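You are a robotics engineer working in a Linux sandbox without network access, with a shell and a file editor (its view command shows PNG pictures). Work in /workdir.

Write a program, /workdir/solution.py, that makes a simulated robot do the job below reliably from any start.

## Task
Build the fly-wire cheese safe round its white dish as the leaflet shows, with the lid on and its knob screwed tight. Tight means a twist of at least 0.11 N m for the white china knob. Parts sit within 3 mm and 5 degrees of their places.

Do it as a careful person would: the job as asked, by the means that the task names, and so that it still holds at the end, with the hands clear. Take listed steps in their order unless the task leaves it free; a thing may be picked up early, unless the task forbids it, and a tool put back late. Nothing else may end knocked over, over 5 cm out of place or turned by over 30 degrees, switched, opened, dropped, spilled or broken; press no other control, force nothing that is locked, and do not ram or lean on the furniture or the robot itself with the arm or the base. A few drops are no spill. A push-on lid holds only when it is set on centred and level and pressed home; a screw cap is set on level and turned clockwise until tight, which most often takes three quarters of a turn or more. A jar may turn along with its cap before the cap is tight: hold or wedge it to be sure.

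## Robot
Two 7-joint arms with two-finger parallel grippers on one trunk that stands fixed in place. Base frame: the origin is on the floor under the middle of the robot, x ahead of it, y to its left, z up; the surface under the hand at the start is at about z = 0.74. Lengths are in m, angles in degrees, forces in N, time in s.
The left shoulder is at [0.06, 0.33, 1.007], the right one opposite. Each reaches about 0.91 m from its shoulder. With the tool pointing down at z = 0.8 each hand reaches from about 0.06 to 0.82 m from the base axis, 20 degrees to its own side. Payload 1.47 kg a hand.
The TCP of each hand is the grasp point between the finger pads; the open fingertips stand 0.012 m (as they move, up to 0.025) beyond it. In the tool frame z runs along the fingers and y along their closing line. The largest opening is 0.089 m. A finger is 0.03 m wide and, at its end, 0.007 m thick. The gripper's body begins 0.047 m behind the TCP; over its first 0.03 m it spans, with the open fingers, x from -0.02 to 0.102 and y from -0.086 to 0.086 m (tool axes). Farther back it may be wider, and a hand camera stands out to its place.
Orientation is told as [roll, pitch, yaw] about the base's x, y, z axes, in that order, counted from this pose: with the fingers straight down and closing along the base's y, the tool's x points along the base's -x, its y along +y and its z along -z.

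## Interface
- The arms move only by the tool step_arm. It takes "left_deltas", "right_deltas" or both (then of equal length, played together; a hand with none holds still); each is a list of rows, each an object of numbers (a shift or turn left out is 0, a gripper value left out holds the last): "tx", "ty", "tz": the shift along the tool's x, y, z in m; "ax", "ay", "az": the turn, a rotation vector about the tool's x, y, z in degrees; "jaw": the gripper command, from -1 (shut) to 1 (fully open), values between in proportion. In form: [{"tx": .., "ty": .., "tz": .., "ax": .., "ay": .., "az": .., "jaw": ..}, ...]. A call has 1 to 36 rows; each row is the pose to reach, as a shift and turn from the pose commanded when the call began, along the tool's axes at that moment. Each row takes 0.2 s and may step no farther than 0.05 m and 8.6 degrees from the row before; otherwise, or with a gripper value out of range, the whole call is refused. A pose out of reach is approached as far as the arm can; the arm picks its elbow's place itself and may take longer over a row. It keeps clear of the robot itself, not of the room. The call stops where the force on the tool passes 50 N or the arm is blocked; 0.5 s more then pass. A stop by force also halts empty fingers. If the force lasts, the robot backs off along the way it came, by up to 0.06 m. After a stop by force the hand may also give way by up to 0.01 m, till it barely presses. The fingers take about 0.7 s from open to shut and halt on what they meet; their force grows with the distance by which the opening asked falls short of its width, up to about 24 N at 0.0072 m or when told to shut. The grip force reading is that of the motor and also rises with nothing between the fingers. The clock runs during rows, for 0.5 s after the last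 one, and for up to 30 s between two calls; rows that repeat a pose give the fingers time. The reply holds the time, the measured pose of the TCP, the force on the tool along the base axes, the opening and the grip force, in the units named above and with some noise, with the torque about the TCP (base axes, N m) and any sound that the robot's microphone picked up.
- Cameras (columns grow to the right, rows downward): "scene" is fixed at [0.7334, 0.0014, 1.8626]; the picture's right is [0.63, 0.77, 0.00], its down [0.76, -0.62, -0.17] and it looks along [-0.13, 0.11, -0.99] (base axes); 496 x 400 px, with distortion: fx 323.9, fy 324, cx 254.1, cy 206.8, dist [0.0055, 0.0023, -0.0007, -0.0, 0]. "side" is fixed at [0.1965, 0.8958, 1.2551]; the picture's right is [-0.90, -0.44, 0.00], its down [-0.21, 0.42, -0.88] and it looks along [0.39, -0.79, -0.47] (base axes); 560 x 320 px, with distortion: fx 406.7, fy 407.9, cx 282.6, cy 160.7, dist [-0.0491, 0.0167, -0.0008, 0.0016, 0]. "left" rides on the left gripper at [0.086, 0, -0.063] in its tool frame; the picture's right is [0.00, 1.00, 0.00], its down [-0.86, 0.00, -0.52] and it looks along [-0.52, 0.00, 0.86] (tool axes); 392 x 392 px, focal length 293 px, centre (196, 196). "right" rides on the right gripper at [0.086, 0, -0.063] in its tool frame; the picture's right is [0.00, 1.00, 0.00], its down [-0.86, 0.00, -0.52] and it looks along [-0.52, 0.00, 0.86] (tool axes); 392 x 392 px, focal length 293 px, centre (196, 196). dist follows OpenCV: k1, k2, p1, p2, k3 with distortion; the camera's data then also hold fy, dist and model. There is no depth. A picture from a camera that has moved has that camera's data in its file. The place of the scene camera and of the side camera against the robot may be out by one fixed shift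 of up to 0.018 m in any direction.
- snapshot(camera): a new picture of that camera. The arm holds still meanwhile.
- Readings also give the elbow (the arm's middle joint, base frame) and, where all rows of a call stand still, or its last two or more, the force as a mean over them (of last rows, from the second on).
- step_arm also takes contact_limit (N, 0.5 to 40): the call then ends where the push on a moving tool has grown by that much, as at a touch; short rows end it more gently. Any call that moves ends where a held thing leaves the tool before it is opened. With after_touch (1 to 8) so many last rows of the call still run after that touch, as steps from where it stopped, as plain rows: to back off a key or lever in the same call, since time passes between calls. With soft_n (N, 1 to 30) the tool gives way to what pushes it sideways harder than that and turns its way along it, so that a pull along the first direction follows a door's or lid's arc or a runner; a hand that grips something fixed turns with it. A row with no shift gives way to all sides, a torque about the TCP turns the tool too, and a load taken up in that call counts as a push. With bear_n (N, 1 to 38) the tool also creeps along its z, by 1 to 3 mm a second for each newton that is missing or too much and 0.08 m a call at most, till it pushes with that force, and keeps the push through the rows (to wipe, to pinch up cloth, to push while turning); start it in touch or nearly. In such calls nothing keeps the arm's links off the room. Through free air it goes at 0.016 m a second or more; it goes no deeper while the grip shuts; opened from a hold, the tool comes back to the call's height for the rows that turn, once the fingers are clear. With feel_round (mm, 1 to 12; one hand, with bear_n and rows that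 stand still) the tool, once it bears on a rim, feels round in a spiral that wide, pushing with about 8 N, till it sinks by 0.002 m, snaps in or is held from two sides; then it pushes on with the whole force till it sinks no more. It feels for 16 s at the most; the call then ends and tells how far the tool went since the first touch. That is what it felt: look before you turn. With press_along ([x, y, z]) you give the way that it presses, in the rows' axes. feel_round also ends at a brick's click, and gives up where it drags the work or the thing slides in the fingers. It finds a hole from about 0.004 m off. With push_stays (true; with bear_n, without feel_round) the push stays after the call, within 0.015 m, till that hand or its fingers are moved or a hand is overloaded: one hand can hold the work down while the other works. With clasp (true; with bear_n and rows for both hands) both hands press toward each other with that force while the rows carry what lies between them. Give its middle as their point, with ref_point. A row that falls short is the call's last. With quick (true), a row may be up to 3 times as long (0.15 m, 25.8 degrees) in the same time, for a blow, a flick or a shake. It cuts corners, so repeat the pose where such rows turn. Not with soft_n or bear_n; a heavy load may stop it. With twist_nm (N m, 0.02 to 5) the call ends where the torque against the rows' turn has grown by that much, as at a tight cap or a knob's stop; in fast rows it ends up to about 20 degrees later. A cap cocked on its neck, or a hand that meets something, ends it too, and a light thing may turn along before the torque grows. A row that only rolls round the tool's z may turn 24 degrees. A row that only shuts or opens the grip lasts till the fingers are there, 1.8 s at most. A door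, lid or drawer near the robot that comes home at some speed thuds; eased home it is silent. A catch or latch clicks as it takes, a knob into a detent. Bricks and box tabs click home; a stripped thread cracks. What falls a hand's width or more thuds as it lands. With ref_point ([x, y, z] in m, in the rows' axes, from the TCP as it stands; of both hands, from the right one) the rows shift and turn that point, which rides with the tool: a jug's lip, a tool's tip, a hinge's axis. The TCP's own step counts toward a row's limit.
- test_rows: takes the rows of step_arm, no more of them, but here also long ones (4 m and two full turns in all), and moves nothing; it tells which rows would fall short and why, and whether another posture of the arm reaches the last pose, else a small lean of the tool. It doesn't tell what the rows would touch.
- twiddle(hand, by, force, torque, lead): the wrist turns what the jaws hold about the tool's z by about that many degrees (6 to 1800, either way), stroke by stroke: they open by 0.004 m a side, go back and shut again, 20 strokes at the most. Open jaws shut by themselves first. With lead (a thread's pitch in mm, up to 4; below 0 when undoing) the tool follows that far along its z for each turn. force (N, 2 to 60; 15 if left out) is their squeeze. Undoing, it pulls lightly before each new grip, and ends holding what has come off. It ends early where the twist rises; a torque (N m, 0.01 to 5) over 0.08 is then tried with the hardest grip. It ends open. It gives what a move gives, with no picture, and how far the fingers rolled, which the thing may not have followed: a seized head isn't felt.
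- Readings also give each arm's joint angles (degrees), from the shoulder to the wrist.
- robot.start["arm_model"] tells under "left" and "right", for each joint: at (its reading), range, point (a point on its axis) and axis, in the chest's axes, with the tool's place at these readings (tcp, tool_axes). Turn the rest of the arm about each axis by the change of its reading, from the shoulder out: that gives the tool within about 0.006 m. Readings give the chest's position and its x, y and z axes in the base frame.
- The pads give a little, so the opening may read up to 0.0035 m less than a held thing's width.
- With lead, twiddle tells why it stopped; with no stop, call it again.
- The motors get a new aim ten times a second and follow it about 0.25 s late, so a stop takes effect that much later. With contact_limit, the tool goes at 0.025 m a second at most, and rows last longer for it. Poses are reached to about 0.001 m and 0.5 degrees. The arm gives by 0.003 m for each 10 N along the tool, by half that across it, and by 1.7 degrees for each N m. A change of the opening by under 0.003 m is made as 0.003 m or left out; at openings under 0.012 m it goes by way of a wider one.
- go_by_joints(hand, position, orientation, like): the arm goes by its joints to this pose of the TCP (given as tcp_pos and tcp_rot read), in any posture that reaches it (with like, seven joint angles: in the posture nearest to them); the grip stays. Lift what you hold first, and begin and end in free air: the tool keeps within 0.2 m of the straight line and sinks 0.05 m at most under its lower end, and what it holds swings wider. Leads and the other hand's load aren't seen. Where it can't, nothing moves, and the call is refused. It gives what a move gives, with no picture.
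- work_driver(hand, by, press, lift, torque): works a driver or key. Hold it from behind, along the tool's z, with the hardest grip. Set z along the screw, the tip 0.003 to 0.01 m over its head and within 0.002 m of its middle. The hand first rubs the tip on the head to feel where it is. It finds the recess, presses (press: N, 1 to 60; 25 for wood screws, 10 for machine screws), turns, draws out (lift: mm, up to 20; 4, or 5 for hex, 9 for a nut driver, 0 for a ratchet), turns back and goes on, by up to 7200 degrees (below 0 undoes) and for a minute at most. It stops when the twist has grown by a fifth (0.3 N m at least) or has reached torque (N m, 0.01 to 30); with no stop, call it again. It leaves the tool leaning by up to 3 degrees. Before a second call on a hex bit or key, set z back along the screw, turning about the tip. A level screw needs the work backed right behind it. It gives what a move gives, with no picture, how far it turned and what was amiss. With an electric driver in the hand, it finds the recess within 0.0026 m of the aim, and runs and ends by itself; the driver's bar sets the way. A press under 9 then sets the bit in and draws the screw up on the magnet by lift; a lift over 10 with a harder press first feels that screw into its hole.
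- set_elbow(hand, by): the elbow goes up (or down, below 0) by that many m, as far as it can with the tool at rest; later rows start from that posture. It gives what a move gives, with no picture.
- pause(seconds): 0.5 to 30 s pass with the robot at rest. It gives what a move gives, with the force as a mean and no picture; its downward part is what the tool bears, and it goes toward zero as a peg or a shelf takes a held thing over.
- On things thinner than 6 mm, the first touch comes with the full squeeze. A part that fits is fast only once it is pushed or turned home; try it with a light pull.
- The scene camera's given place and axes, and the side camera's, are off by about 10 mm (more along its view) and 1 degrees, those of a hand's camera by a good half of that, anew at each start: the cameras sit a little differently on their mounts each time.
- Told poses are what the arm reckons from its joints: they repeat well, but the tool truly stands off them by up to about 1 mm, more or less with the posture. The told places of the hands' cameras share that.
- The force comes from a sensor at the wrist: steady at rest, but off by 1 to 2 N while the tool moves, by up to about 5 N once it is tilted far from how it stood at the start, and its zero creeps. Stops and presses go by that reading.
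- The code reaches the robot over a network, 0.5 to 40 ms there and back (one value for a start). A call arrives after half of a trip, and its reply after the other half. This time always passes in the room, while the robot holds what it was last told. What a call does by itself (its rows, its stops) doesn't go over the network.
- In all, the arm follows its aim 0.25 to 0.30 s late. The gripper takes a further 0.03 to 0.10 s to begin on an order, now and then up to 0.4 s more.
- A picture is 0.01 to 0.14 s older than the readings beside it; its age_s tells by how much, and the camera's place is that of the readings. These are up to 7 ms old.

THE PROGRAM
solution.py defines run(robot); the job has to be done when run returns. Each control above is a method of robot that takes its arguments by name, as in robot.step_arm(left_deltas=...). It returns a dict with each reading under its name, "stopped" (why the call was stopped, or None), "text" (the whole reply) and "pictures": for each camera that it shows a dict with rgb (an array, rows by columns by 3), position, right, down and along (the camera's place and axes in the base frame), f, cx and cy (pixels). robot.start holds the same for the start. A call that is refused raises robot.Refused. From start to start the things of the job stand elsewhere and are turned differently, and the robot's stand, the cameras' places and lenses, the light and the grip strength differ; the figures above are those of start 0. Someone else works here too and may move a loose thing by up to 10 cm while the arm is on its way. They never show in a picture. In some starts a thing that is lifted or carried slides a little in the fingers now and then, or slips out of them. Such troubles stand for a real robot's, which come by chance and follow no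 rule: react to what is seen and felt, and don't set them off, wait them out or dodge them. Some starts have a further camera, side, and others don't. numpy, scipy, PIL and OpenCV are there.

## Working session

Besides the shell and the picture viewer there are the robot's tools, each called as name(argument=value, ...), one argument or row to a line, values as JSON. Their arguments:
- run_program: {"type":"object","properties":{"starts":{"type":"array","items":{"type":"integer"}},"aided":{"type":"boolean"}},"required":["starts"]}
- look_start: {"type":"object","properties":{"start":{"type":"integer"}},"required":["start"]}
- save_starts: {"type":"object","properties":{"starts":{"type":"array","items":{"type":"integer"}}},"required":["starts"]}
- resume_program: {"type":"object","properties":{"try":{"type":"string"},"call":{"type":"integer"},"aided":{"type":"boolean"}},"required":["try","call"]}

Start 0 reads:
time: 0.0
left_tcp_pos: [0.466, 0.2612, 0.9912]
left_tcp_rot: [0.0, -0.1, 0.0]
left_contact_force: [0.0, 0.0, 0.0]
left_wrist_torque: [0.0, 0.0, 0.0]
left_opening: 0.0887
left_finger_force: 0.1
left_joint angles: [85.5, -32.7, -63.6, 123.9, -30.3, 74.3, -145.0]
left_elbow: [0.0959, 0.472, 1.266]
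right_tcp_pos: [0.4492, -0.111, 0.9837]
right_tcp_rot: [0.0, 0.0, 0.0]
right_contact_force: [0.0, 0.0, 0.0]
right_wrist_torque: [0.0, 0.0, 0.0]
right_opening: 0.0887
right_finger_force: 0.1
right_joint angles: [27.9, -4.9, 1.4, 119.7, 0.1, 65.3, -150.7]
right_elbow: [0.083, -0.3162, 1.3027]
chest position: [-0.0, -0.0001, 1.007]
chest axes: [[1.0, 0.0, 0.0], [0.0, 1.0, 0.0], [0.0, 0.0, 1.0]]
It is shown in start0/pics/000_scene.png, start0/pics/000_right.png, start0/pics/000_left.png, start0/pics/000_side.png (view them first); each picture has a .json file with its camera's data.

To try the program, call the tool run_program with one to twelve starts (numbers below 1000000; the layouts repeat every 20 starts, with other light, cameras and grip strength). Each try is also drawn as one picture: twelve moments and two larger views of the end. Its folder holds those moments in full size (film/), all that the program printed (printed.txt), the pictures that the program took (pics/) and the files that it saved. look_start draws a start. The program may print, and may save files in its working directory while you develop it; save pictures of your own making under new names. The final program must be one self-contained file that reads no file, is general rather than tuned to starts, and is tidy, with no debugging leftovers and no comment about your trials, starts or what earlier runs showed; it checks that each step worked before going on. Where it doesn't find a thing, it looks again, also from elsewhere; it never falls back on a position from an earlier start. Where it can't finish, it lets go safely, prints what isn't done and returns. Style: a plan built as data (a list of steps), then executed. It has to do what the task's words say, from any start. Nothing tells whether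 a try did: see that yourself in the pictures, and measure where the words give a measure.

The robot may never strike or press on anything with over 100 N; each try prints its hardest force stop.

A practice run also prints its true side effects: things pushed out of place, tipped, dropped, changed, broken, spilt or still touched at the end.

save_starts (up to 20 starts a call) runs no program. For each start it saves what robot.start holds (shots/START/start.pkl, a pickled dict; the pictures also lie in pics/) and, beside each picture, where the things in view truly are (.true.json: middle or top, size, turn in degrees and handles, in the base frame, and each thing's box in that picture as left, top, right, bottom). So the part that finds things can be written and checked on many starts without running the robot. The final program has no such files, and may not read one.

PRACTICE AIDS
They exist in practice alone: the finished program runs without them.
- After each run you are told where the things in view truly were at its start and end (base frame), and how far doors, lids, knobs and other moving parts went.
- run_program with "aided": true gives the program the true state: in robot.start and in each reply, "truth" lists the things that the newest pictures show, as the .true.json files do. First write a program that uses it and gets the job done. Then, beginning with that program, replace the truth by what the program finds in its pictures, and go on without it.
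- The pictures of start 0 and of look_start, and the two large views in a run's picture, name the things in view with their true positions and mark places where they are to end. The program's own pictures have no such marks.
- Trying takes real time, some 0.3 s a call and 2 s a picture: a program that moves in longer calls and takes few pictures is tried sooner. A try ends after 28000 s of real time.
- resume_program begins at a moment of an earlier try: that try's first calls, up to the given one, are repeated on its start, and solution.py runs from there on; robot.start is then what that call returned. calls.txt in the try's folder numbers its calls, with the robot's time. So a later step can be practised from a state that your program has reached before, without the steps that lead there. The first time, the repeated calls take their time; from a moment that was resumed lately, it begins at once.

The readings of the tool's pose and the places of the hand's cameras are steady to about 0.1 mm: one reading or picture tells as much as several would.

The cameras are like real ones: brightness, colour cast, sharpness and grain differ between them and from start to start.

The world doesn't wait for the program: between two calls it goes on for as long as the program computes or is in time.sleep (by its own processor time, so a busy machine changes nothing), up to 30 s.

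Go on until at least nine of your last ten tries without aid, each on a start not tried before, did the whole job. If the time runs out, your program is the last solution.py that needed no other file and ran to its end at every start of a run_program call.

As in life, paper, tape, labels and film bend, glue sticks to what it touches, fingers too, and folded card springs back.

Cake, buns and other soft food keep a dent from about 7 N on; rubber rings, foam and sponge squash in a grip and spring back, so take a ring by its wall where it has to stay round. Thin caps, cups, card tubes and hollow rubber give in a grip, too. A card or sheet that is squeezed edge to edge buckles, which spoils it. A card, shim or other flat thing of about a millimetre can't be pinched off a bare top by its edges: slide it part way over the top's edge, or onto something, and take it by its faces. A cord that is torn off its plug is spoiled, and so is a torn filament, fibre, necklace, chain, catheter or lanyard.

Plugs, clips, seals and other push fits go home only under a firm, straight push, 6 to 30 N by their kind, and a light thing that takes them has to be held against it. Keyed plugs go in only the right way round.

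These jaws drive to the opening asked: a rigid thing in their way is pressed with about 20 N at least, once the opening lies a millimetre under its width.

```bash
cd /workdir; ls -laR . | head -60; cat start0/pics/*.json; nproc; free -g; python3 -c "import numpy, scipy, cv2, PIL, sys; print(sys.version, numpy.__version__, scipy.__version__, cv2.__version__, PIL.__version__)"
```

```text
.:
total 16
drwxr-xr-x  4 agent agent 4096 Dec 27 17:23 .
drwxr-xr-x 22 root  root  4096 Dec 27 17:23 ..
drwxr-xr-x  2 agent agent 4096 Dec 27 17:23 pics
drwxr-xr-x  3 agent agent 4096 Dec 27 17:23 start0

./pics:
total 8
drwxr-xr-x 2 agent agent 4096 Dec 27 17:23 .
drwxr-xr-x 4 agent agent 4096 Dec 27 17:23 ..

./start0:
total 12
drwxr-xr-x 3 agent agent 4096 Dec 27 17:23 .
drwxr-xr-x 4 agent agent 4096 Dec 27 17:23 ..
drwxr-xr-x 2 agent agent 4096 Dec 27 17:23 pics

./start0/pics:
total 1008
drwxr-xr-x 2 agent agent   4096 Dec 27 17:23 .
drwxr-xr-x 3 agent agent   4096 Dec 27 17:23 ..
-rw-r--r-- 1 agent agent    195 Jan  1  1970 000_left.json
-rw-r--r-- 1 agent agent 231537 Jan  1  1970 000_left.png
-rw-r--r-- 1 agent agent    196 Jan  1  1970 000_right.json
-rw-r--r-- 1 agent agent 192612 Jan  1  1970 000_right.png
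-rw-r--r-- 1 agent agent    272 Jan  1  1970 000_scene.json
-rw-r--r-- 1 agent agent 278588 Jan  1  1970 000_scene.png
-rw-r--r-- 1 agent agent    276 Jan  1  1970 000_side.json
-rw-r--r-- 1 agent agent 294719 Jan  1  1970 000_side.png
{"position": [0.3778, 0.2618, 1.0534], "right": [0.0004, 1.0, 0.0016], "down": [0.8555, -0.0011, 0.5177], "along": [0.5177, 0.0012, -0.8555], "f": 293.3, "cx": 196.0, "cy": 196.0, "age_s": 0.045}{"position": [0.3629, -0.1108, 1.0464], "right": [0.0011, 1.0, 0.0011], "down": [0.8561, -0.0015, 0.5168], "along": [0.5168, 0.0004, -0.8561], "f": 293.3, "cx": 196.0, "cy": 196.0, "age_s": 0.017}{"position": [0.7334, 0.0014, 1.8626], "right": [0.634, 0.7734, 0.0], "down": [0.7619, -0.6246, -0.1713], "along": [-0.1324, 0.1086, -0.9852], "f": 323.9, "cx": 254.1, "cy": 206.8, "fy": 324.0, "dist": [0.0055, 0.0023, -0.0007, -0.0, 0], "model": "radial", "age_s": 0.046}{"position": [0.1965, 0.8958, 1.2551], "right": [-0.8968, -0.4425, 0.0], "down": [-0.2091, 0.4239, -0.8812], "along": [0.39, -0.7903, -0.4727], "f": 406.7, "cx": 282.6, "cy": 160.7, "fy": 407.9, "dist": [-0.0491, 0.0167, -0.0008, 0.0016, 0], "model": "radial", "age_s": 0.041}2
               total        used        free      shared  buff/cache   available
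Mem:               3           0           3           0           0           3
Swap:              0           0           0
3.13.15 (main, Aug  5 2026, 12:25:43) [GCC 15.3.0] 2.3.5 1.16.1 4.12.0 12.3.0
```

View /workdir/start0/pics/000_scene.png

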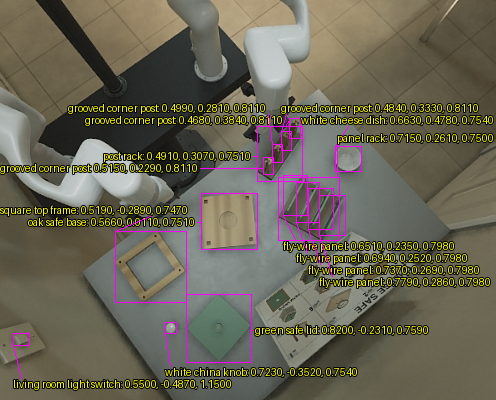

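View /workdir/start0/pics/000_right.png

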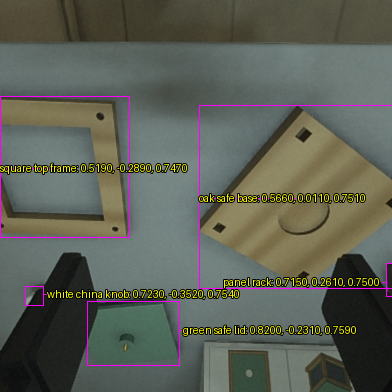

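View /workdir/start0/pics/000_left.png

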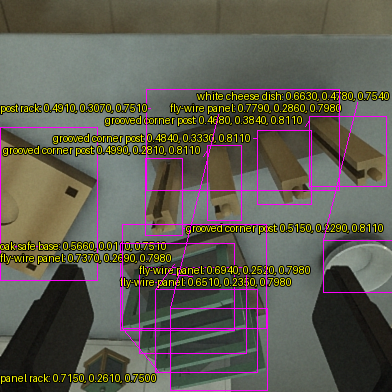

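View /workdir/start0/pics/000_side.png

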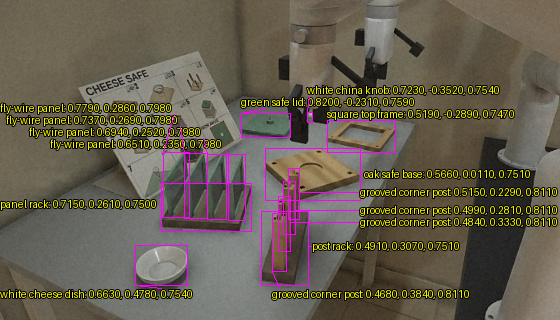

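save_starts(
  starts=[0,1,2,3,4,5,6,7,8,9,10,11,12,13,14,15,16,17,18,19],
)

```text
shots/0: start.pkl, pics/000_scene.true.json, pics/000_right.true.json, pics/000_left.true.json, pics/000_side.true.json
shots/1: start.pkl, pics/000_scene.true.json, pics/000_right.true.json, pics/000_left.true.json, pics/000_side.true.json
shots/2: start.pkl, pics/000_scene.true.json, pics/000_right.true.json, pics/000_left.true.json, pics/000_side.true.json
shots/3: start.pkl, pics/000_scene.true.json, pics/000_right.true.json, pics/000_left.true.json, pics/000_side.true.json
shots/4: start.pkl, pics/000_scene.true.json, pics/000_right.true.json, pics/000_left.true.json, pics/000_side.true.json
shots/5: start.pkl, pics/000_scene.true.json, pics/000_right.true.json, pics/000_left.true.json, pics/000_side.true.json
shots/6: start.pkl, pics/000_scene.true.json, pics/000_right.true.json, pics/000_left.true.json, pics/000_side.true.json
shots/7: start.pkl, pics/000_scene.true.json, pics/000_right.true.json, pics/000_left.true.json, pics/000_side.true.json
shots/8: start.pkl, pics/000_scene.true.json, pics/000_right.true.json, pics/000_left.true.json, pics/000_side.true.json
shots/9: start.pkl, pics/000_scene.true.json, pics/000_right.true.json, pics/000_left.true.json, pics/000_side.true.json
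shots/10: start.pkl, pics/000_scene.true.json, pics/000_right.true.json, pics/000_left.true.json, pics/000_side.true.json
shots/11: start.pkl, pics/000_scene.true.json, pics/000_right.true.json, pics/000_left.true.json, pics/000_side.true.json
shots/12: start.pkl, pics/000_scene.true.json, pics/000_right.true.json, pics/000_left.true.json, pics/000_side.true.json
shots/13: start.pkl, pics/000_scene.true.json, pics/000_right.true.json, pics/000_left.true.json, pics/000_side.true.json
shots/14: start.pkl, pics/000_scene.true.json, pics/000_right.true.json, pics/000_left.true.json, pics/000_side.true.json
shots/15: start.pkl, pics/000_scene.true.json, pics/000_right.true.json, pics/000_left.true.json, pics/000_side.true.json
shots/16: start.pkl, pics/000_scene.true.json, pics/000_right.true.json, pics/000_left.true.json, pics/000_side.true.json
shots/17: start.pkl, pics/000_scene.true.json, pics/000_right.true.json, pics/000_left.true.json, pics/000_side.true.json
shots/18: start.pkl, pics/000_scene.true.json, pics/000_right.true.json, pics/000_left.true.json, pics/000_side.true.json
shots/19: start.pkl, pics/000_scene.true.json, pics/000_right.true.json, pics/000_left.true.json, pics/000_side.true.json
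```

```bash
cd /workdir; ls shots/0 shots/0/pics; cat shots/0/pics/000_scene.true.json; echo; python3 -c "
import pickle
s=pickle.load(open('shots/0/start.pkl','rb'))
for k,v in s.items():
    if k=='pictures':
        for c,p in v.items(): print(c,{a:(b if a!='rgb' else b.shape) for a,b in p.items()})
    else: print(k,v)
"
```

```text
shots/0:
pics
start.pkl

shots/0/pics:
000_left.json
000_left.png
000_left.true.json
000_right.json
000_right.png
000_right.true.json
000_scene.json
000_scene.png
000_scene.true.json
000_side.json
000_side.png
000_side.true.json
{"time_s": 0.0, "things": [{"name": "oak safe base", "centre": [0.566, 0.011, 0.751], "size": [0.18, 0.18, 0.022], "yaw": 146.0, "tilt": 0, "foot_top_z": [0.74, 0.762], "box": [201, 193, 257, 249]}, {"name": "grooved corner post", "centre": [0.468, 0.384, 0.811], "size": [0.02, 0.02, 0.131], "yaw": -73.0, "tilt": 0, "foot_top_z": [0.746, 0.877], "box": [289, 118, 300, 138]}, {"name": "fly-wire panel", "centre": [0.651, 0.235, 0.798], "size": [0.133, 0.006, 0.104], "yaw": -68.0, "tilt": 0, "foot_top_z": [0.746, 0.85], "box": [283, 175, 307, 215]}, {"name": "grooved corner post", "centre": [0.484, 0.333, 0.811], "size": [0.02, 0.02, 0.131], "yaw": 17.0, "tilt": 0, "foot_top_z": [0.746, 0.877], "box": [281, 131, 291, 150]}, {"name": "fly-wire panel", "centre": [0.694, 0.252, 0.798], "size": [0.133, 0.006, 0.104], "yaw": -68.0, "tilt": 0, "foot_top_z": [0.746, 0.85], "box": [296, 182, 319, 222]}, {"name": "grooved corner post", "centre": [0.499, 0.281, 0.811], "size": [0.02, 0.02, 0.131], "yaw": -73.0, "tilt": 0, "foot_top_z": [0.746, 0.877], "box": [272, 144, 282, 162]}, {"name": "fly-wire panel", "centre": [0.737, 0.269, 0.798], "size": [0.133, 0.006, 0.104], "yaw": -68.0, "tilt": 0, "foot_top_z": [0.746, 0.85], "box":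 [308, 188, 333, 229]}, {"name": "grooved corner post", "centre": [0.515, 0.229, 0.811], "size": [0.02, 0.02, 0.131], "yaw": -163.0, "tilt": 0, "foot_top_z": [0.746, 0.877], "box": [263, 157, 273, 174]}, {"name": "fly-wire panel", "centre": [0.779, 0.286, 0.798], "size": [0.133, 0.006, 0.104], "yaw": -68.0, "tilt": 0, "foot_top_z": [0.746, 0.85], "box": [319, 195, 345, 235]}, {"name": "white cheese dish", "centre": [0.663, 0.478, 0.754], "size": [0.094, 0.092, 0.029], "yaw": 108.0, "tilt": 0, "foot_top_z": [0.74, 0.769], "box": [335, 146, 361, 171]}, {"name": "square top frame", "centre": [0.519, -0.289, 0.747], "size": [0.17, 0.17, 0.014], "yaw": -92.0, "tilt": 0, "foot_top_z": [0.74, 0.754], "box": [115, 231, 186, 302]}, {"name": "green safe lid", "centre": [0.82, -0.231, 0.759], "size": [0.15, 0.15, 0.039], "yaw": -172.0, "tilt": 0, "foot_top_z": [0.74, 0.779], "box": [186, 294, 251, 362]}, {"name": "white china knob", "centre": [0.723, -0.352, 0.754], "size": [0.032, 0.032, 0.029], "yaw": -78.0, "tilt": 0, "foot_top_z": [0.74, 0.769], "box": [165, 322, 176, 333]}, {"name": "post rack", "centre": [0.491, 0.307, 0.751], "size": [0.2, 0.06, 0.022], "yaw": -73.0, "tilt": 0, "foot_top_z": [0.74, 0.762], "box": [257, 126, 302, 181]}, {"name": "panel rack", "centre": [0.715, 0.261, 0.75], "size": [0.16, 0.17, 0.02], "yaw": -68.0, "tilt": 0, "foot_top_z": [0.74, 0.76], "box": [278, 177, 339, 240]}, {"name": "living room light switch", "centre": [0.55, -0.487, 1.15], "handles": [[0.55, -0.484, 1.15]], "moves": "slides", "axis": [0.0, -1.0, 0.0], "now": -0.0, "shut_open": [0.0, 0.003], "box": [13, 333, 29, 345]}]}
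stopped None
text time: 0.0
left_tcp_pos: [0.466, 0.2612, 0.9912]
left_tcp_rot: [0.0, -0.1, 0.0]
left_contact_force: [0.0, 0.0, 0.0]
left_wrist_torque: [0.0, 0.0, 0.0]
left_opening: 0.0887
left_finger_force: 0.1
left_joint angles: [85.5, -32.7, -63.6, 123.9, -30.3, 74.3, -145.0]
left_elbow: [0.0959, 0.472, 1.266]
right_tcp_pos: [0.4492, -0.111, 0.9837]
right_tcp_rot: [0.0, 0.0, 0.0]
right_contact_force: [0.0, 0.0, 0.0]
right_wrist_torque: [0.0, 0.0, 0.0]
right_opening: 0.0887
right_finger_force: 0.1
right_joint angles: [27.9, -4.9, 1.4, 119.7, 0.1, 65.3, -150.7]
right_elbow: [0.083, -0.3162, 1.3027]
chest position: [-0.0, -0.0001, 1.007]
chest axes: [[1.0, 0.0, 0.0], [0.0, 1.0, 0.0], [0.0, 0.0, 1.0]]
time 0.0
left_tcp_pos [0.466, 0.2612, 0.9912]
left_tcp_rot [0.0, -0.1, 0.0]
left_contact_force [0.0, 0.0, 0.0]
left_wrist_torque [0.0, 0.0, 0.0]
left_opening 0.0887
left_finger_force 0.1
left_joint angles [85.5, -32.7, -63.6, 123.9, -30.3, 74.3, -145.0]
left_elbow [0.0959, 0.472, 1.266]
right_tcp_pos [0.4492, -0.111, 0.9837]
right_tcp_rot [0.0, 0.0, 0.0]
right_contact_force [0.0, 0.0, 0.0]
right_wrist_torque [0.0, 0.0, 0.0]
right_opening 0.0887
right_finger_force 0.1
right_joint angles [27.9, -4.9, 1.4, 119.7, 0.1, 65.3, -150.7]
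right_elbow [0.083, -0.3162, 1.3027]
chest position [-0.0, -0.0001, 1.007]
chest axes [[1.0, 0.0, 0.0], [0.0, 1.0, 0.0], [0.0, 0.0, 1.0]]
scene {'position': array([7.3340e-01, 1.4000e-03, 1.8626e+00]), 'right': array([0.634 , 0.7734, 0.    ]), 'down': array([ 0.7619, -0.6246, -0.1713]), 'along': array([-0.1324,  0.1086, -0.9852]), 'f': 323.9, 'cx': 254.1, 'cy': 206.8, 'fy': 324.0, 'dist': array([ 0.0055,  0.0023, -0.0007, -0.    ,  0.    ]), 'model': 'radial', 'age_s': 0.046, 'rgb': (400, 496, 3)}
right {'position': array([ 0.3629, -0.1108,  1.0464]), 'right': array([0.0011, 1.    , 0.0011]), 'down': array([ 0.8561, -0.0015,  0.5168]), 'along': array([ 5.168e-01,  4.000e-04, -8.561e-01]), 'f': 293.3, 'cx': 196.0, 'cy': 196.0, 'age_s': 0.017, 'rgb': (392, 392, 3)}
left {'position': array([0.3778, 0.2618, 1.0534]), 'right': array([4.0e-04, 1.0e+00, 1.6e-03]), 'down': array([ 0.8555, -0.0011,  0.5177]), 'along': array([ 0.5177,  0.0012, -0.8555]), 'f': 293.3, 'cx': 196.0, 'cy': 196.0, 'age_s': 0.045, 'rgb': (392, 392, 3)}
side {'position': array([0.1965, 0.8958, 1.2551]), 'right': array([-0.8968, -0.4425,  0.    ]), 'down': array([-0.2091,  0.4239, -0.8812]), 'along': array([ 0.39  , -0.7903, -0.4727]), 'f': 406.7, 'cx': 282.6, 'cy': 160.7, 'fy': 407.9, 'dist': array([-0.0491,  0.0167, -0.0008,  0.0016,  0.    ]), 'model': 'radial', 'age_s': 0.041, 'rgb': (320, 560, 3)}
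arm_model {'left': {'at': [85.52, -32.74, -63.64, 123.92, -30.28, 74.29, -144.99], 'range': [[-175.0, 175.0], [-116.0, 118.0], [-175.0, 175.0], [-3.0, 181.0], [-175.0, 175.0], [-95.0, 178.0], [-175.0, 175.0]], 'point': [[0.06, 0.33, 0.0], [0.06, 0.33, 0.0], [0.0476, 0.488, 0.2465], [0.0961, 0.4721, 0.2591], [0.4035, 0.3047, 0.231], [0.4035, 0.3047, 0.231], [0.4658, 0.2611, 0.1341]], 'axis': [[0.0, 0.0, -1.0], [0.9969, 0.0781, 0.0], [0.0422, -0.5391, -0.8412], [0.3839, 0.786, -0.4845], [-0.789, 0.5518, 0.2701], [0.5734, 0.8193, 0.0011], [-0.0011, -0.0005, 1.0]], 'slides': [False, False, False, False, False, False, False], 'tcp': [0.466, 0.2612, -0.0157], 'tool_axes': [[-1.0, -0.0004, -0.0011], [-0.0004, 1.0, 0.0005], [0.0011, 0.0005, -1.0]]}, 'right': {'at': [27.86, -4.94, 1.44, 119.66, 0.13, 65.26, -150.74], 'range': [[-175.0, 175.0], [-116.0, 118.0], [-175.0, 175.0], [-3.0, 181.0], [-175.0, 175.0], [-95.0, 178.0], [-175.0, 175.0]], 'point': [[0.06, -0.33, 0.0], [0.06, -0.33, 0.0], [0.0377, -0.3418, 0.2919], [0.0833, -0.3162, 0.2964], [0.383, -0.1482, 0.2235], [0.383, -0.1482, 0.2235], [0.4493, -0.1111, 0.1265]], 'axis': [[0.0, 0.0, 1.0], [-0.4673, 0.8841, 0.0], [-0.0761, -0.0402, 0.9963], [-0.4894, 0.8721, -0.0022], [0.7925, 0.4437, -0.4184], [-0.4885, 0.8725, -0.0001], [0.0002, 0.0, -1.0]], 'slides': [False, False, False, False, False, False, False], 'tcp': [0.4493, -0.1111, -0.0233], 'tool_axes': [[-1.0, 0.0002, -0.0002], [0.0002, 1.0, 0.0], [0.0002, 0.0, -1.0]]}}
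```

```bash
cd /workdir; cat > ov.py <<'E'
import json,pickle,numpy as np,cv2
for s in range(20):
    t=json.load(open(f'shots/{s}/pics/000_scene.true.json'))['things']
    st=pickle.load(open(f'shots/{s}/start.pkl','rb'))
    print('---',s,st['left_tcp_pos'],st['right_tcp_pos'],st['chest position'], st['pictures']['scene']['position'], st['pictures']['scene']['rgb'].shape, list(st['pictures']))
    seen={}
    for x in t:
        n=x['name']
        if n in seen and n in('grooved corner post','fly-wire panel'):
            seen[n].append(x.get('yaw'));continue
        seen[n]=[x.get('yaw')]
        print('  ',n,x['centre'],x.get('size'),x.get('yaw'),x.get('foot_top_z'))
    print('   postyaws',seen.get('grooved corner post'))
E
python3 ov.py
```

```text
--- 0 [0.466, 0.2612, 0.9912] [0.4492, -0.111, 0.9837] [-0.0, -0.0001, 1.007] [7.3340e-01 1.4000e-03 1.8626e+00] (400, 496, 3) ['scene', 'right', 'left', 'side']
   oak safe base [0.566, 0.011, 0.751] [0.18, 0.18, 0.022] 146.0 [0.74, 0.762]
   grooved corner post [0.468, 0.384, 0.811] [0.02, 0.02, 0.131] -73.0 [0.746, 0.877]
   fly-wire panel [0.651, 0.235, 0.798] [0.133, 0.006, 0.104] -68.0 [0.746, 0.85]
   white cheese dish [0.663, 0.478, 0.754] [0.094, 0.092, 0.029] 108.0 [0.74, 0.769]
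   square top frame [0.519, -0.289, 0.747] [0.17, 0.17, 0.014] -92.0 [0.74, 0.754]
   green safe lid [0.82, -0.231, 0.759] [0.15, 0.15, 0.039] -172.0 [0.74, 0.779]
   white china knob [0.723, -0.352, 0.754] [0.032, 0.032, 0.029] -78.0 [0.74, 0.769]
   post rack [0.491, 0.307, 0.751] [0.2, 0.06, 0.022] -73.0 [0.74, 0.762]
   panel rack [0.715, 0.261, 0.75] [0.16, 0.17, 0.02] -68.0 [0.74, 0.76]
   living room light switch [0.55, -0.487, 1.15] None None None
   postyaws [-73.0, 17.0, -73.0, -163.0]
--- 1 [0.4653, 0.2802, 1.03] [0.3827, -0.0843, 1.0602] [-0.0, 0.0, 1.007] [ 0.2469 -0.0487  1.8597] (400, 496, 3) ['scene', 'right', 'left', 'side']
   oak safe base [0.662, -0.022, 0.751] [0.18, 0.18, 0.022] -89.0 [0.74, 0.762]
   grooved corner post [0.463, 0.309, 0.811] [0.02, 0.02, 0.131] -77.0 [0.746, 0.877]
   fly-wire panel [0.592, 0.176, 0.798] [0.133, 0.006, 0.104] -83.0 [0.746, 0.85]
   white cheese dish [0.66, 0.388, 0.754] [0.094, 0.092, 0.029] 171.0 [0.74, 0.769]
   square top frame [0.502, -0.28, 0.747] [0.17, 0.17, 0.014] -5.0 [0.74, 0.754]
   green safe lid [0.762, -0.354, 0.759] [0.15, 0.15, 0.039] 156.0 [0.74, 0.779]
   white china knob [0.726, -0.194, 0.754] [0.032, 0.032, 0.029] 59.0 [0.74, 0.769]
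   post rack [0.482, 0.23, 0.751] [0.2, 0.06, 0.022] -77.0 [0.74, 0.762]
   panel rack [0.661, 0.184, 0.75] [0.16, 0.17, 0.02] -83.0 [0.74, 0.76]
   postyaws [-77.0, 13.0, -77.0, -167.0]
--- 2 [0.4271, 0.1786, 1.056] [0.434, -0.1605, 0.9967] [0.0001, 0.0001, 1.0069] [ 0.2317 -0.2801  1.8219] (400, 496, 3) ['scene', 'right', 'left', 'side']
   oak safe base [0.533, -0.03, 0.751] [0.18, 0.18, 0.022] -89.0 [0.74, 0.762]
   grooved corner post [0.392, 0.151, 0.811] [0.02, 0.02, 0.131] -103.0 [0.746, 0.877]
   fly-wire panel [0.523, 0.198, 0.798] [0.133, 0.006, 0.104] -83.0 [0.746, 0.85]
   white cheese dish [0.46, 0.401, 0.754] [0.094, 0.092, 0.029] 97.0 [0.74, 0.769]
   square top frame [0.467, -0.23, 0.747] [0.17, 0.17, 0.014] -88.0 [0.74, 0.754]
   green safe lid [0.672, -0.344, 0.759] [0.15, 0.15, 0.039] 173.0 [0.74, 0.779]
   white china knob [0.426, -0.435, 0.754] [0.032, 0.032, 0.029] -61.0 [0.74, 0.769]
   post rack [0.374, 0.073, 0.751] [0.2, 0.06, 0.022] -103.0 [0.74, 0.762]
   panel rack [0.591, 0.206, 0.75] [0.16, 0.17, 0.02] -83.0 [0.74, 0.76]
   postyaws [-103.0, -13.0, -103.0, 167.0]
--- 3 [0.4093, 0.2159, 1.0619] [0.4497, -0.1096, 1.0172] [0.0001, 0.0, 1.0069] [0.7908 0.0207 1.7967] (400, 496, 3) ['scene', 'right', 'left', 'side']
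   oak safe base [0.499, -0.056, 0.751] [0.18, 0.18, 0.022] -102.0 [0.74, 0.762]
   grooved corner post [0.449, 0.254, 0.811] [0.02, 0.02, 0.131] -87.0 [0.746, 0.877]
   fly-wire panel [0.649, 0.222, 0.798] [0.133, 0.006, 0.104] -114.0 [0.746, 0.85]
   white cheese dish [0.502, 0.393, 0.754] [0.094, 0.092, 0.029] -31.0 [0.74, 0.769]
   square top frame [0.52, -0.262, 0.747] [0.17, 0.17, 0.014] -90.0 [0.74, 0.754]
   green safe lid [0.723, -0.242, 0.759] [0.15, 0.15, 0.039] 163.0 [0.74, 0.779]
   white china knob [0.553, -0.441, 0.754] [0.032, 0.032, 0.029] -10.0 [0.74, 0.769]
   post rack [0.453, 0.173, 0.751] [0.2, 0.06, 0.022] -87.0 [0.74, 0.762]
   panel rack [0.712, 0.194, 0.75] [0.16, 0.17, 0.02] -114.0 [0.74, 0.76]
   postyaws [-87.0, 3.0, -87.0, -177.0]
--- 4 [0.3746, 0.1147, 1.0677] [0.5313, -0.2996, 1.0275] [-0.0, 0.0, 1.007] [ 0.0377 -0.2467  1.7982] (400, 496, 3) ['scene', 'right', 'left', 'side']
   oak safe base [0.402, -0.175, 0.751] [0.18, 0.18, 0.022] -123.0 [0.74, 0.762]
   grooved corner post [0.355, 0.19, 0.811] [0.02, 0.02, 0.131] -123.0 [0.746, 0.877]
   fly-wire panel [0.436, 0.045, 0.798] [0.133, 0.006, 0.104] -88.0 [0.746, 0.85]
   white cheese dish [0.61, 0.248, 0.754] [0.094, 0.092, 0.029] -180.0 [0.74, 0.769]
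   square top frame [0.343, -0.432, 0.747] [0.17, 0.17, 0.014] -120.0 [0.74, 0.754]
   green safe lid [0.625, -0.457, 0.759] [0.15, 0.15, 0.039] -91.0 [0.74, 0.779]
   white china knob [0.568, -0.229, 0.754] [0.032, 0.032, 0.029] 96.0 [0.74, 0.769]
   post rack [0.312, 0.122, 0.751] [0.2, 0.06, 0.022] -123.0 [0.74, 0.762]
   cheese safe leaflet [0.736, -0.122, 0.873] [0.42, 0.193, 0.265] -96.0 [0.74, 1.005]
   panel rack [0.505, 0.047, 0.75] [0.16, 0.17, 0.02] -88.0 [0.74, 0.76]
   postyaws [-123.0, -33.0, -123.0, 147.0]
--- 5 [0.3995, 0.2327, 1.0707] [0.4526, -0.0959, 1.0074] [0.0001, 0.0, 1.0069] [0.3975 0.1619 1.7956] (400, 496, 3) ['scene', 'right', 'left', 'side']
   oak safe base [0.509, -0.039, 0.751] [0.18, 0.18, 0.022] 85.0 [0.74, 0.762]
   grooved corner post [0.487, 0.285, 0.811] [0.02, 0.02, 0.131] -69.0 [0.746, 0.877]
   fly-wire panel [0.661, 0.207, 0.798] [0.133, 0.006, 0.104] -102.0 [0.746, 0.85]
   white cheese dish [0.725, 0.373, 0.754] [0.094, 0.092, 0.029] -88.0 [0.74, 0.769]
   square top frame [0.58, -0.345, 0.747] [0.17, 0.17, 0.014] -108.0 [0.74, 0.754]
   green safe lid [0.727, -0.104, 0.759] [0.15, 0.15, 0.039] 4.0 [0.74, 0.779]
   white china knob [0.778, -0.313, 0.754] [0.032, 0.032, 0.029] -104.0 [0.74, 0.769]
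   post rack [0.516, 0.209, 0.751] [0.2, 0.06, 0.022] -69.0 [0.74, 0.762]
   postyaws [-69.0, 21.0, -69.0, -159.0]
--- 6 [0.4062, 0.222, 1.0906] [0.3648, -0.1425, 1.0853] [0.0, -0.0001, 1.0071] [ 0.276  -0.2531  1.8333] (400, 496, 3) ['scene', 'right', 'left', 'side']
   oak safe base [0.572, -0.037, 0.751] [0.18, 0.18, 0.022] -89.0 [0.74, 0.762]
   grooved corner post [0.46, 0.259, 0.811] [0.02, 0.02, 0.131] -90.0 [0.746, 0.877]
   fly-wire panel [0.592, 0.153, 0.798] [0.133, 0.006, 0.104] -58.0 [0.746, 0.85]
   white cheese dish [0.478, 0.383, 0.754] [0.094, 0.092, 0.029] -115.0 [0.74, 0.769]
   square top frame [0.503, -0.477, 0.747] [0.17, 0.17, 0.014] -174.0 [0.74, 0.754]
   green safe lid [0.487, -0.268, 0.759] [0.15, 0.15, 0.039] -62.0 [0.74, 0.779]
   white china knob [0.694, -0.433, 0.754] [0.032, 0.032, 0.029] 119.0 [0.74, 0.769]
   post rack [0.46, 0.178, 0.751] [0.2, 0.06, 0.022] -90.0 [0.74, 0.762]
   panel rack [0.651, 0.189, 0.75] [0.16, 0.17, 0.02] -58.0 [0.74, 0.76]
   postyaws [-90.0, 0.0, -90.0, -180.0]
--- 7 [0.3466, 0.6095, 1.0291] [0.4297, -0.1713, 1.021] [0.0001, 0.0001, 1.0069] [ 0.294  -0.2565  1.8779] (400, 496, 3) ['scene', 'right', 'left', 'side']
   oak safe base [0.682, -0.052, 0.751] [0.18, 0.18, 0.022] -92.0 [0.74, 0.762]
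   grooved corner post [0.503, 0.18, 0.811] [0.02, 0.02, 0.131] -96.0 [0.746, 0.877]
   fly-wire panel [0.583, 0.174, 0.798] [0.133, 0.006, 0.104] -96.0 [0.746, 0.85]
   white cheese dish [0.768, 0.368, 0.754] [0.094, 0.092, 0.029] -4.0 [0.74, 0.769]
   square top frame [0.533, -0.421, 0.747] [0.17, 0.17, 0.014] 72.0 [0.74, 0.754]
   green safe lid [0.778, -0.285, 0.759] [0.15, 0.15, 0.039] -115.0 [0.74, 0.779]
   white china knob [0.693, -0.466, 0.754] [0.032, 0.032, 0.029] -178.0 [0.74, 0.769]
   post rack [0.494, 0.099, 0.751] [0.2, 0.06, 0.022] -96.0 [0.74, 0.762]
   postyaws [-96.0, -6.0, -96.0, 174.0]
--- 8 [0.3547, 0.1673, 1.0918] [0.4429, -0.1339, 1.0182] [0.0001, 0.0, 1.0069] [0.3952 0.226  1.7676] (400, 496, 3) ['scene', 'right', 'left', 'side']
   oak safe base [0.496, -0.124, 0.751] [0.18, 0.18, 0.022] 12.0 [0.74, 0.762]
   grooved corner post [0.517, 0.172, 0.811] [0.02, 0.02, 0.131] -118.0 [0.746, 0.877]
   fly-wire panel [0.644, 0.097, 0.798] [0.133, 0.006, 0.104] -57.0 [0.746, 0.85]
   white cheese dish [0.595, 0.329, 0.754] [0.094, 0.092, 0.029] 173.0 [0.74, 0.769]
   square top frame [0.568, -0.421, 0.747] [0.17, 0.17, 0.014] -95.0 [0.74, 0.754]
   green safe lid [0.712, -0.222, 0.759] [0.15, 0.15, 0.039] -14.0 [0.74, 0.779]
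   white china knob [0.851, -0.311, 0.754] [0.032, 0.032, 0.029] -85.0 [0.74, 0.769]
   post rack [0.479, 0.101, 0.751] [0.2, 0.06, 0.022] -118.0 [0.74, 0.762]
   postyaws [-118.0, -28.0, -118.0, 152.0]
--- 9 [0.4333, 0.1639, 1.0113] [0.4326, -0.1648, 1.0457] [0.0001, 0.0001, 1.007] [ 0.0651 -0.2006  2.0807] (400, 496, 3) ['scene', 'right', 'left', 'side']
   oak safe base [0.673, -0.086, 0.751] [0.18, 0.18, 0.022] -84.0 [0.74, 0.762]
   grooved corner post [0.472, 0.229, 0.811] [0.02, 0.02, 0.131] -89.0 [0.746, 0.877]
   fly-wire panel [0.61, 0.147, 0.798] [0.133, 0.006, 0.104] -96.0 [0.746, 0.85]
   white cheese dish [0.73, 0.331, 0.754] [0.094, 0.092, 0.029] -12.0 [0.74, 0.769]
   square top frame [0.54, -0.296, 0.747] [0.17, 0.17, 0.014] -94.0 [0.74, 0.754]
   green safe lid [0.737, -0.313, 0.759] [0.15, 0.15, 0.039] -95.0 [0.74, 0.779]
   white china knob [0.712, -0.44, 0.754] [0.032, 0.032, 0.029] 32.0 [0.74, 0.769]
   post rack [0.473, 0.148, 0.751] [0.2, 0.06, 0.022] -89.0 [0.74, 0.762]
   panel rack [0.678, 0.139, 0.75] [0.16, 0.17, 0.02] -96.0 [0.74, 0.76]
   postyaws [-89.0, 1.0, -89.0, -179.0]
--- 10 [0.4906, 0.2112, 0.9962] [0.4356, -0.1558, 1.0692] [0.0, 0.0, 1.0071] [0.603  0.0525 1.8124] (400, 496, 3) ['scene', 'right', 'left', 'side']
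   oak safe base [0.552, -0.063, 0.751] [0.18, 0.18, 0.022] 100.0 [0.74, 0.762]
   grooved corner post [0.527, 0.282, 0.811] [0.02, 0.02, 0.131] -89.0 [0.746, 0.877]
   fly-wire panel [0.63, 0.166, 0.798] [0.133, 0.006, 0.104] -89.0 [0.746, 0.85]
   white cheese dish [0.661, 0.331, 0.754] [0.094, 0.092, 0.029] -28.0 [0.74, 0.769]
   square top frame [0.484, -0.331, 0.747] [0.17, 0.17, 0.014] 94.0 [0.74, 0.754]
   green safe lid [0.671, -0.267, 0.759] [0.15, 0.15, 0.039] -89.0 [0.74, 0.779]
   white china knob [0.809, -0.346, 0.754] [0.032, 0.032, 0.029] -139.0 [0.74, 0.769]
   post rack [0.529, 0.201, 0.751] [0.2, 0.06, 0.022] -89.0 [0.74, 0.762]
   panel rack [0.699, 0.167, 0.75] [0.16, 0.17, 0.02] -89.0 [0.74, 0.76]
   postyaws [-89.0, 1.0, -89.0, -179.0]
--- 11 [0.4485, 0.2899, 1.0333] [0.4608, -0.0414, 1.0183] [-0.0001, -0.0, 1.007] [0.4442 0.2654 1.8296] (400, 496, 3) ['scene', 'right', 'left', 'side']
   oak safe base [0.63, -0.006, 0.751] [0.18, 0.18, 0.022] -90.0 [0.74, 0.762]
   grooved corner post [0.533, 0.346, 0.811] [0.02, 0.02, 0.131] -87.0 [0.746, 0.877]
   fly-wire panel [0.682, 0.222, 0.798] [0.133, 0.006, 0.104] -107.0 [0.746, 0.85]
   white cheese dish [0.756, 0.438, 0.754] [0.094, 0.092, 0.029] 40.0 [0.74, 0.769]
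   square top frame [0.539, -0.223, 0.747] [0.17, 0.17, 0.014] -88.0 [0.74, 0.754]
   green safe lid [0.772, -0.236, 0.759] [0.15, 0.15, 0.039] 15.0 [0.74, 0.779]
   white china knob [0.5, -0.078, 0.754] [0.032, 0.032, 0.029] 117.0 [0.74, 0.769]
   post rack [0.537, 0.265, 0.751] [0.2, 0.06, 0.022] -87.0 [0.74, 0.762]
   panel rack [0.749, 0.202, 0.75] [0.16, 0.17, 0.02] -107.0 [0.74, 0.76]
   postyaws [-87.0, 3.0, -87.0, -177.0]
--- 12 [0.4176, 0.1993, 1.0397] [0.4062, -0.2225, 1.0569] [0.0002, -0.0001, 1.0069] [ 0.3665 -0.1376  1.8865] (400, 496, 3) ['scene', 'right', 'left', 'side']
   oak safe base [0.685, -0.132, 0.751] [0.18, 0.18, 0.022] 85.0 [0.74, 0.762]
   grooved corner post [0.44, 0.211, 0.811] [0.02, 0.02, 0.131] -70.0 [0.746, 0.877]
   fly-wire panel [0.627, 0.115, 0.798] [0.133, 0.006, 0.104] -71.0 [0.746, 0.85]
   white cheese dish [0.675, 0.324, 0.754] [0.094, 0.092, 0.029] 175.0 [0.74, 0.769]
   square top frame [0.476, -0.182, 0.747] [0.17, 0.17, 0.014] 177.0 [0.74, 0.754]
   green safe lid [0.743, -0.439, 0.759] [0.15, 0.15, 0.039] 165.0 [0.74, 0.779]
   white china knob [0.608, -0.406, 0.754] [0.032, 0.032, 0.029] 61.0 [0.74, 0.769]
   post rack [0.467, 0.135, 0.751] [0.2, 0.06, 0.022] -70.0 [0.74, 0.762]
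   panel rack [0.692, 0.137, 0.75] [0.16, 0.17, 0.02] -71.0 [0.74, 0.76]
   postyaws [-70.0, 20.0, -70.0, -160.0]
--- 13 [0.5195, 0.1926, 0.9867] [0.5621, -0.2389, 0.9861] [-0.0001, -0.0001, 1.0071] [ 0.4437 -0.2195  1.8363] (400, 496, 3) ['scene', 'right', 'left', 'side']
   oak safe base [0.686, -0.046, 0.751] [0.18, 0.18, 0.022] -92.0 [0.74, 0.762]
   grooved corner post [0.525, 0.228, 0.811] [0.02, 0.02, 0.131] -101.0 [0.746, 0.877]
   fly-wire panel [0.709, 0.173, 0.798] [0.133, 0.006, 0.104] -70.0 [0.746, 0.85]
   white cheese dish [0.62, 0.388, 0.754] [0.094, 0.092, 0.029] 1.0 [0.74, 0.769]
   square top frame [0.535, -0.315, 0.747] [0.17, 0.17, 0.014] 6.0 [0.74, 0.754]
   green safe lid [0.748, -0.27, 0.759] [0.15, 0.15, 0.039] -7.0 [0.74, 0.779]
   white china knob [0.74, -0.487, 0.754] [0.032, 0.032, 0.029] -64.0 [0.74, 0.769]
   post rack [0.509, 0.148, 0.751] [0.2, 0.06, 0.022] -101.0 [0.74, 0.762]
   panel rack [0.774, 0.197, 0.75] [0.16, 0.17, 0.02] -70.0 [0.74, 0.76]
   postyaws [-101.0, -11.0, -101.0, 169.0]
--- 14 [0.4628, 0.3494, 1.063] [0.4586, -0.0625, 1.0203] [0.0001, 0.0001, 1.0069] [ 0.4269 -0.0735  1.8275] (400, 496, 3) ['scene', 'right', 'left', 'side']
   oak safe base [0.591, 0.032, 0.751] [0.18, 0.18, 0.022] -92.0 [0.74, 0.762]
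   grooved corner post [0.516, 0.348, 0.811] [0.02, 0.02, 0.131] -75.0 [0.746, 0.877]
   fly-wire panel [0.662, 0.273, 0.798] [0.133, 0.006, 0.104] -79.0 [0.746, 0.85]
   white cheese dish [0.583, 0.485, 0.754] [0.094, 0.092, 0.029] 179.0 [0.74, 0.769]
   square top frame [0.52, -0.162, 0.747] [0.17, 0.17, 0.014] -90.0 [0.74, 0.754]
   green safe lid [0.57, -0.346, 0.759] [0.15, 0.15, 0.039] 86.0 [0.74, 0.779]
   white china knob [0.648, -0.151, 0.754] [0.032, 0.032, 0.029] 104.0 [0.74, 0.769]
   post rack [0.537, 0.269, 0.751] [0.2, 0.06, 0.022] -75.0 [0.74, 0.762]
   panel rack [0.73, 0.286, 0.75] [0.16, 0.17, 0.02] -79.0 [0.74, 0.76]
   postyaws [-75.0, 15.0, -75.0, -165.0]
--- 15 [0.3757, 0.2695, 1.0887] [0.459, -0.0575, 1.0126] [0.0001, 0.0002, 1.007] [0.4459 0.3763 1.7694] (400, 496, 3) ['scene', 'right', 'left', 'side']
   oak safe base [0.727, 0.053, 0.751] [0.18, 0.18, 0.022] 104.0 [0.74, 0.762]
   grooved corner post [0.568, 0.339, 0.811] [0.02, 0.02, 0.131] -92.0 [0.746, 0.877]
   fly-wire panel [0.679, 0.267, 0.798] [0.133, 0.006, 0.104] -82.0 [0.746, 0.85]
   white cheese dish [0.76, 0.461, 0.754] [0.094, 0.092, 0.029] 58.0 [0.74, 0.769]
   square top frame [0.547, -0.204, 0.747] [0.17, 0.17, 0.014] -3.0 [0.74, 0.754]
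   green safe lid [0.738, -0.21, 0.759] [0.15, 0.15, 0.039] -6.0 [0.74, 0.779]
   white china knob [0.603, -0.384, 0.754] [0.032, 0.032, 0.029] -172.0 [0.74, 0.769]
   post rack [0.565, 0.258, 0.751] [0.2, 0.06, 0.022] -92.0 [0.74, 0.762]
   postyaws [-92.0, -2.0, -92.0, 178.0]
--- 16 [0.4173, 0.1987, 1.0264] [0.3786, -0.1007, 1.0672] [-0.0001, -0.0, 1.0068] [0.4082 0.0807 1.8331] (400, 496, 3) ['scene', 'right', 'left', 'side']
   oak safe base [0.601, -0.054, 0.751] [0.18, 0.18, 0.022] 177.0 [0.74, 0.762]
   grooved corner post [0.535, 0.241, 0.811] [0.02, 0.02, 0.131] -87.0 [0.746, 0.877]
   fly-wire panel [0.634, 0.147, 0.798] [0.133, 0.006, 0.104] -91.0 [0.746, 0.85]
   white cheese dish [0.633, 0.382, 0.754] [0.094, 0.092, 0.029] 26.0 [0.74, 0.769]
   square top frame [0.558, -0.294, 0.747] [0.17, 0.17, 0.014] -85.0 [0.74, 0.754]
   green safe lid [0.784, -0.314, 0.759] [0.15, 0.15, 0.039] -165.0 [0.74, 0.779]
   white china knob [0.55, -0.437, 0.754] [0.032, 0.032, 0.029] 159.0 [0.74, 0.769]
   post rack [0.539, 0.16, 0.751] [0.2, 0.06, 0.022] -87.0 [0.74, 0.762]
   panel rack [0.703, 0.147, 0.75] [0.16, 0.17, 0.02] -91.0 [0.74, 0.76]
   postyaws [-87.0, 3.0, -87.0, -177.0]
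--- 17 [0.4243, 0.1843, 1.0633] [0.5931, -0.3036, 1.0011] [0.0001, 0.0001, 1.0068] [ 0.386  -0.3053  1.8406] (400, 496, 3) ['scene', 'right', 'left', 'side']
   oak safe base [0.736, -0.085, 0.751] [0.18, 0.18, 0.022] 95.0 [0.74, 0.762]
   grooved corner post [0.454, 0.235, 0.811] [0.02, 0.02, 0.131] -64.0 [0.746, 0.877]
   fly-wire panel [0.599, 0.135, 0.798] [0.133, 0.006, 0.104] -91.0 [0.746, 0.85]
   white cheese dish [0.707, 0.308, 0.754] [0.094, 0.092, 0.029] -102.0 [0.74, 0.769]
   square top frame [0.548, -0.3, 0.747] [0.17, 0.17, 0.014] -176.0 [0.74, 0.754]
   green safe lid [0.804, -0.393, 0.759] [0.15, 0.15, 0.039] -99.0 [0.74, 0.779]
   white china knob [0.589, -0.491, 0.754] [0.032, 0.032, 0.029] 78.0 [0.74, 0.769]
   post rack [0.489, 0.162, 0.751] [0.2, 0.06, 0.022] -64.0 [0.74, 0.762]
   living room light switch [0.55, -0.637, 1.15] None None None
   panel rack [0.668, 0.134, 0.75] [0.16, 0.17, 0.02] -91.0 [0.74, 0.76]
   postyaws [-64.0, 26.0, -64.0, -154.0]
--- 18 [0.4678, 0.2583, 1.0112] [0.5751, -0.182, 0.9814] [-0.0001, -0.0, 1.007] [ 0.3347 -0.2274  1.7889] (400, 496, 3) ['scene', 'right', 'left', 'side']
   oak safe base [0.656, -0.011, 0.751] [0.18, 0.18, 0.022] -89.0 [0.74, 0.762]
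   grooved corner post [0.501, 0.281, 0.811] [0.02, 0.02, 0.131] -80.0 [0.746, 0.877]
   fly-wire panel [0.639, 0.227, 0.798] [0.133, 0.006, 0.104] -86.0 [0.746, 0.85]
   white cheese dish [0.698, 0.411, 0.754] [0.094, 0.092, 0.029] 134.0 [0.74, 0.769]
   square top frame [0.589, -0.268, 0.747] [0.17, 0.17, 0.014] -101.0 [0.74, 0.754]
   green safe lid [0.786, -0.197, 0.759] [0.15, 0.15, 0.039] -90.0 [0.74, 0.779]
   white china knob [0.57, -0.471, 0.754] [0.032, 0.032, 0.029] -28.0 [0.74, 0.769]
   post rack [0.515, 0.201, 0.751] [0.2, 0.06, 0.022] -80.0 [0.74, 0.762]
   panel rack [0.708, 0.232, 0.75] [0.16, 0.17, 0.02] -86.0 [0.74, 0.76]
   living room light switch [0.6, -0.537, 1.15] None None None
   postyaws [-80.0, 10.0, -80.0, -170.0]
--- 19 [0.4589, 0.4437, 1.0599] [0.4877, -0.0709, 1.0439] [-0.0, -0.0001, 1.0071] [0.3135 0.1173 1.7962] (400, 496, 3) ['scene', 'right', 'left', 'side']
   oak safe base [0.471, 0.056, 0.751] [0.18, 0.18, 0.022] 89.0 [0.74, 0.762]
   grooved corner post [0.398, 0.363, 0.811] [0.02, 0.02, 0.131] -78.0 [0.746, 0.877]
   fly-wire panel [0.621, 0.284, 0.798] [0.133, 0.006, 0.104] -99.0 [0.746, 0.85]
   white cheese dish [0.706, 0.475, 0.754] [0.094, 0.092, 0.029] 20.0 [0.74, 0.769]
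   square top frame [0.567, -0.198, 0.747] [0.17, 0.17, 0.014] 89.0 [0.74, 0.754]
   green safe lid [0.686, 0.061, 0.759] [0.15, 0.15, 0.039] 155.0 [0.74, 0.779]
   white china knob [0.748, -0.102, 0.754] [0.032, 0.032, 0.029] -155.0 [0.74, 0.769]
   post rack [0.415, 0.283, 0.751] [0.2, 0.06, 0.022] -78.0 [0.74, 0.762]
   panel rack [0.689, 0.273, 0.75] [0.16, 0.17, 0.02] -99.0 [0.74, 0.76]
   living room light switch [0.5, -0.487, 1.15] None None None
   postyaws [-78.0, 12.0, -78.0, -168.0]
```

```bash
cd /workdir; python3 -c "
import cv2,numpy as np
for k in range(2):
  ims=[]
  for s in range(k*10,k*10+10):
    im=cv2.imread(f'shots/{s}/pics/000_scene.png'); c=np.zeros((420,520,3),np.uint8); h,w=im.shape[:2]; c[:min(h,420),:min(w,520)]=im[:420,:520]; cv2.putText(c,str(s),(5,25),0,0.8,(0,255,255),2); ims.append(c)
  ims+= [np.zeros_like(c)]*2
  cv2.imwrite(f'pics/scenes{k}.png',np.vstack([np.hstack(ims[i*4:i*4+4]) for i in range(3)]))
"
```

```text
(no output)
```

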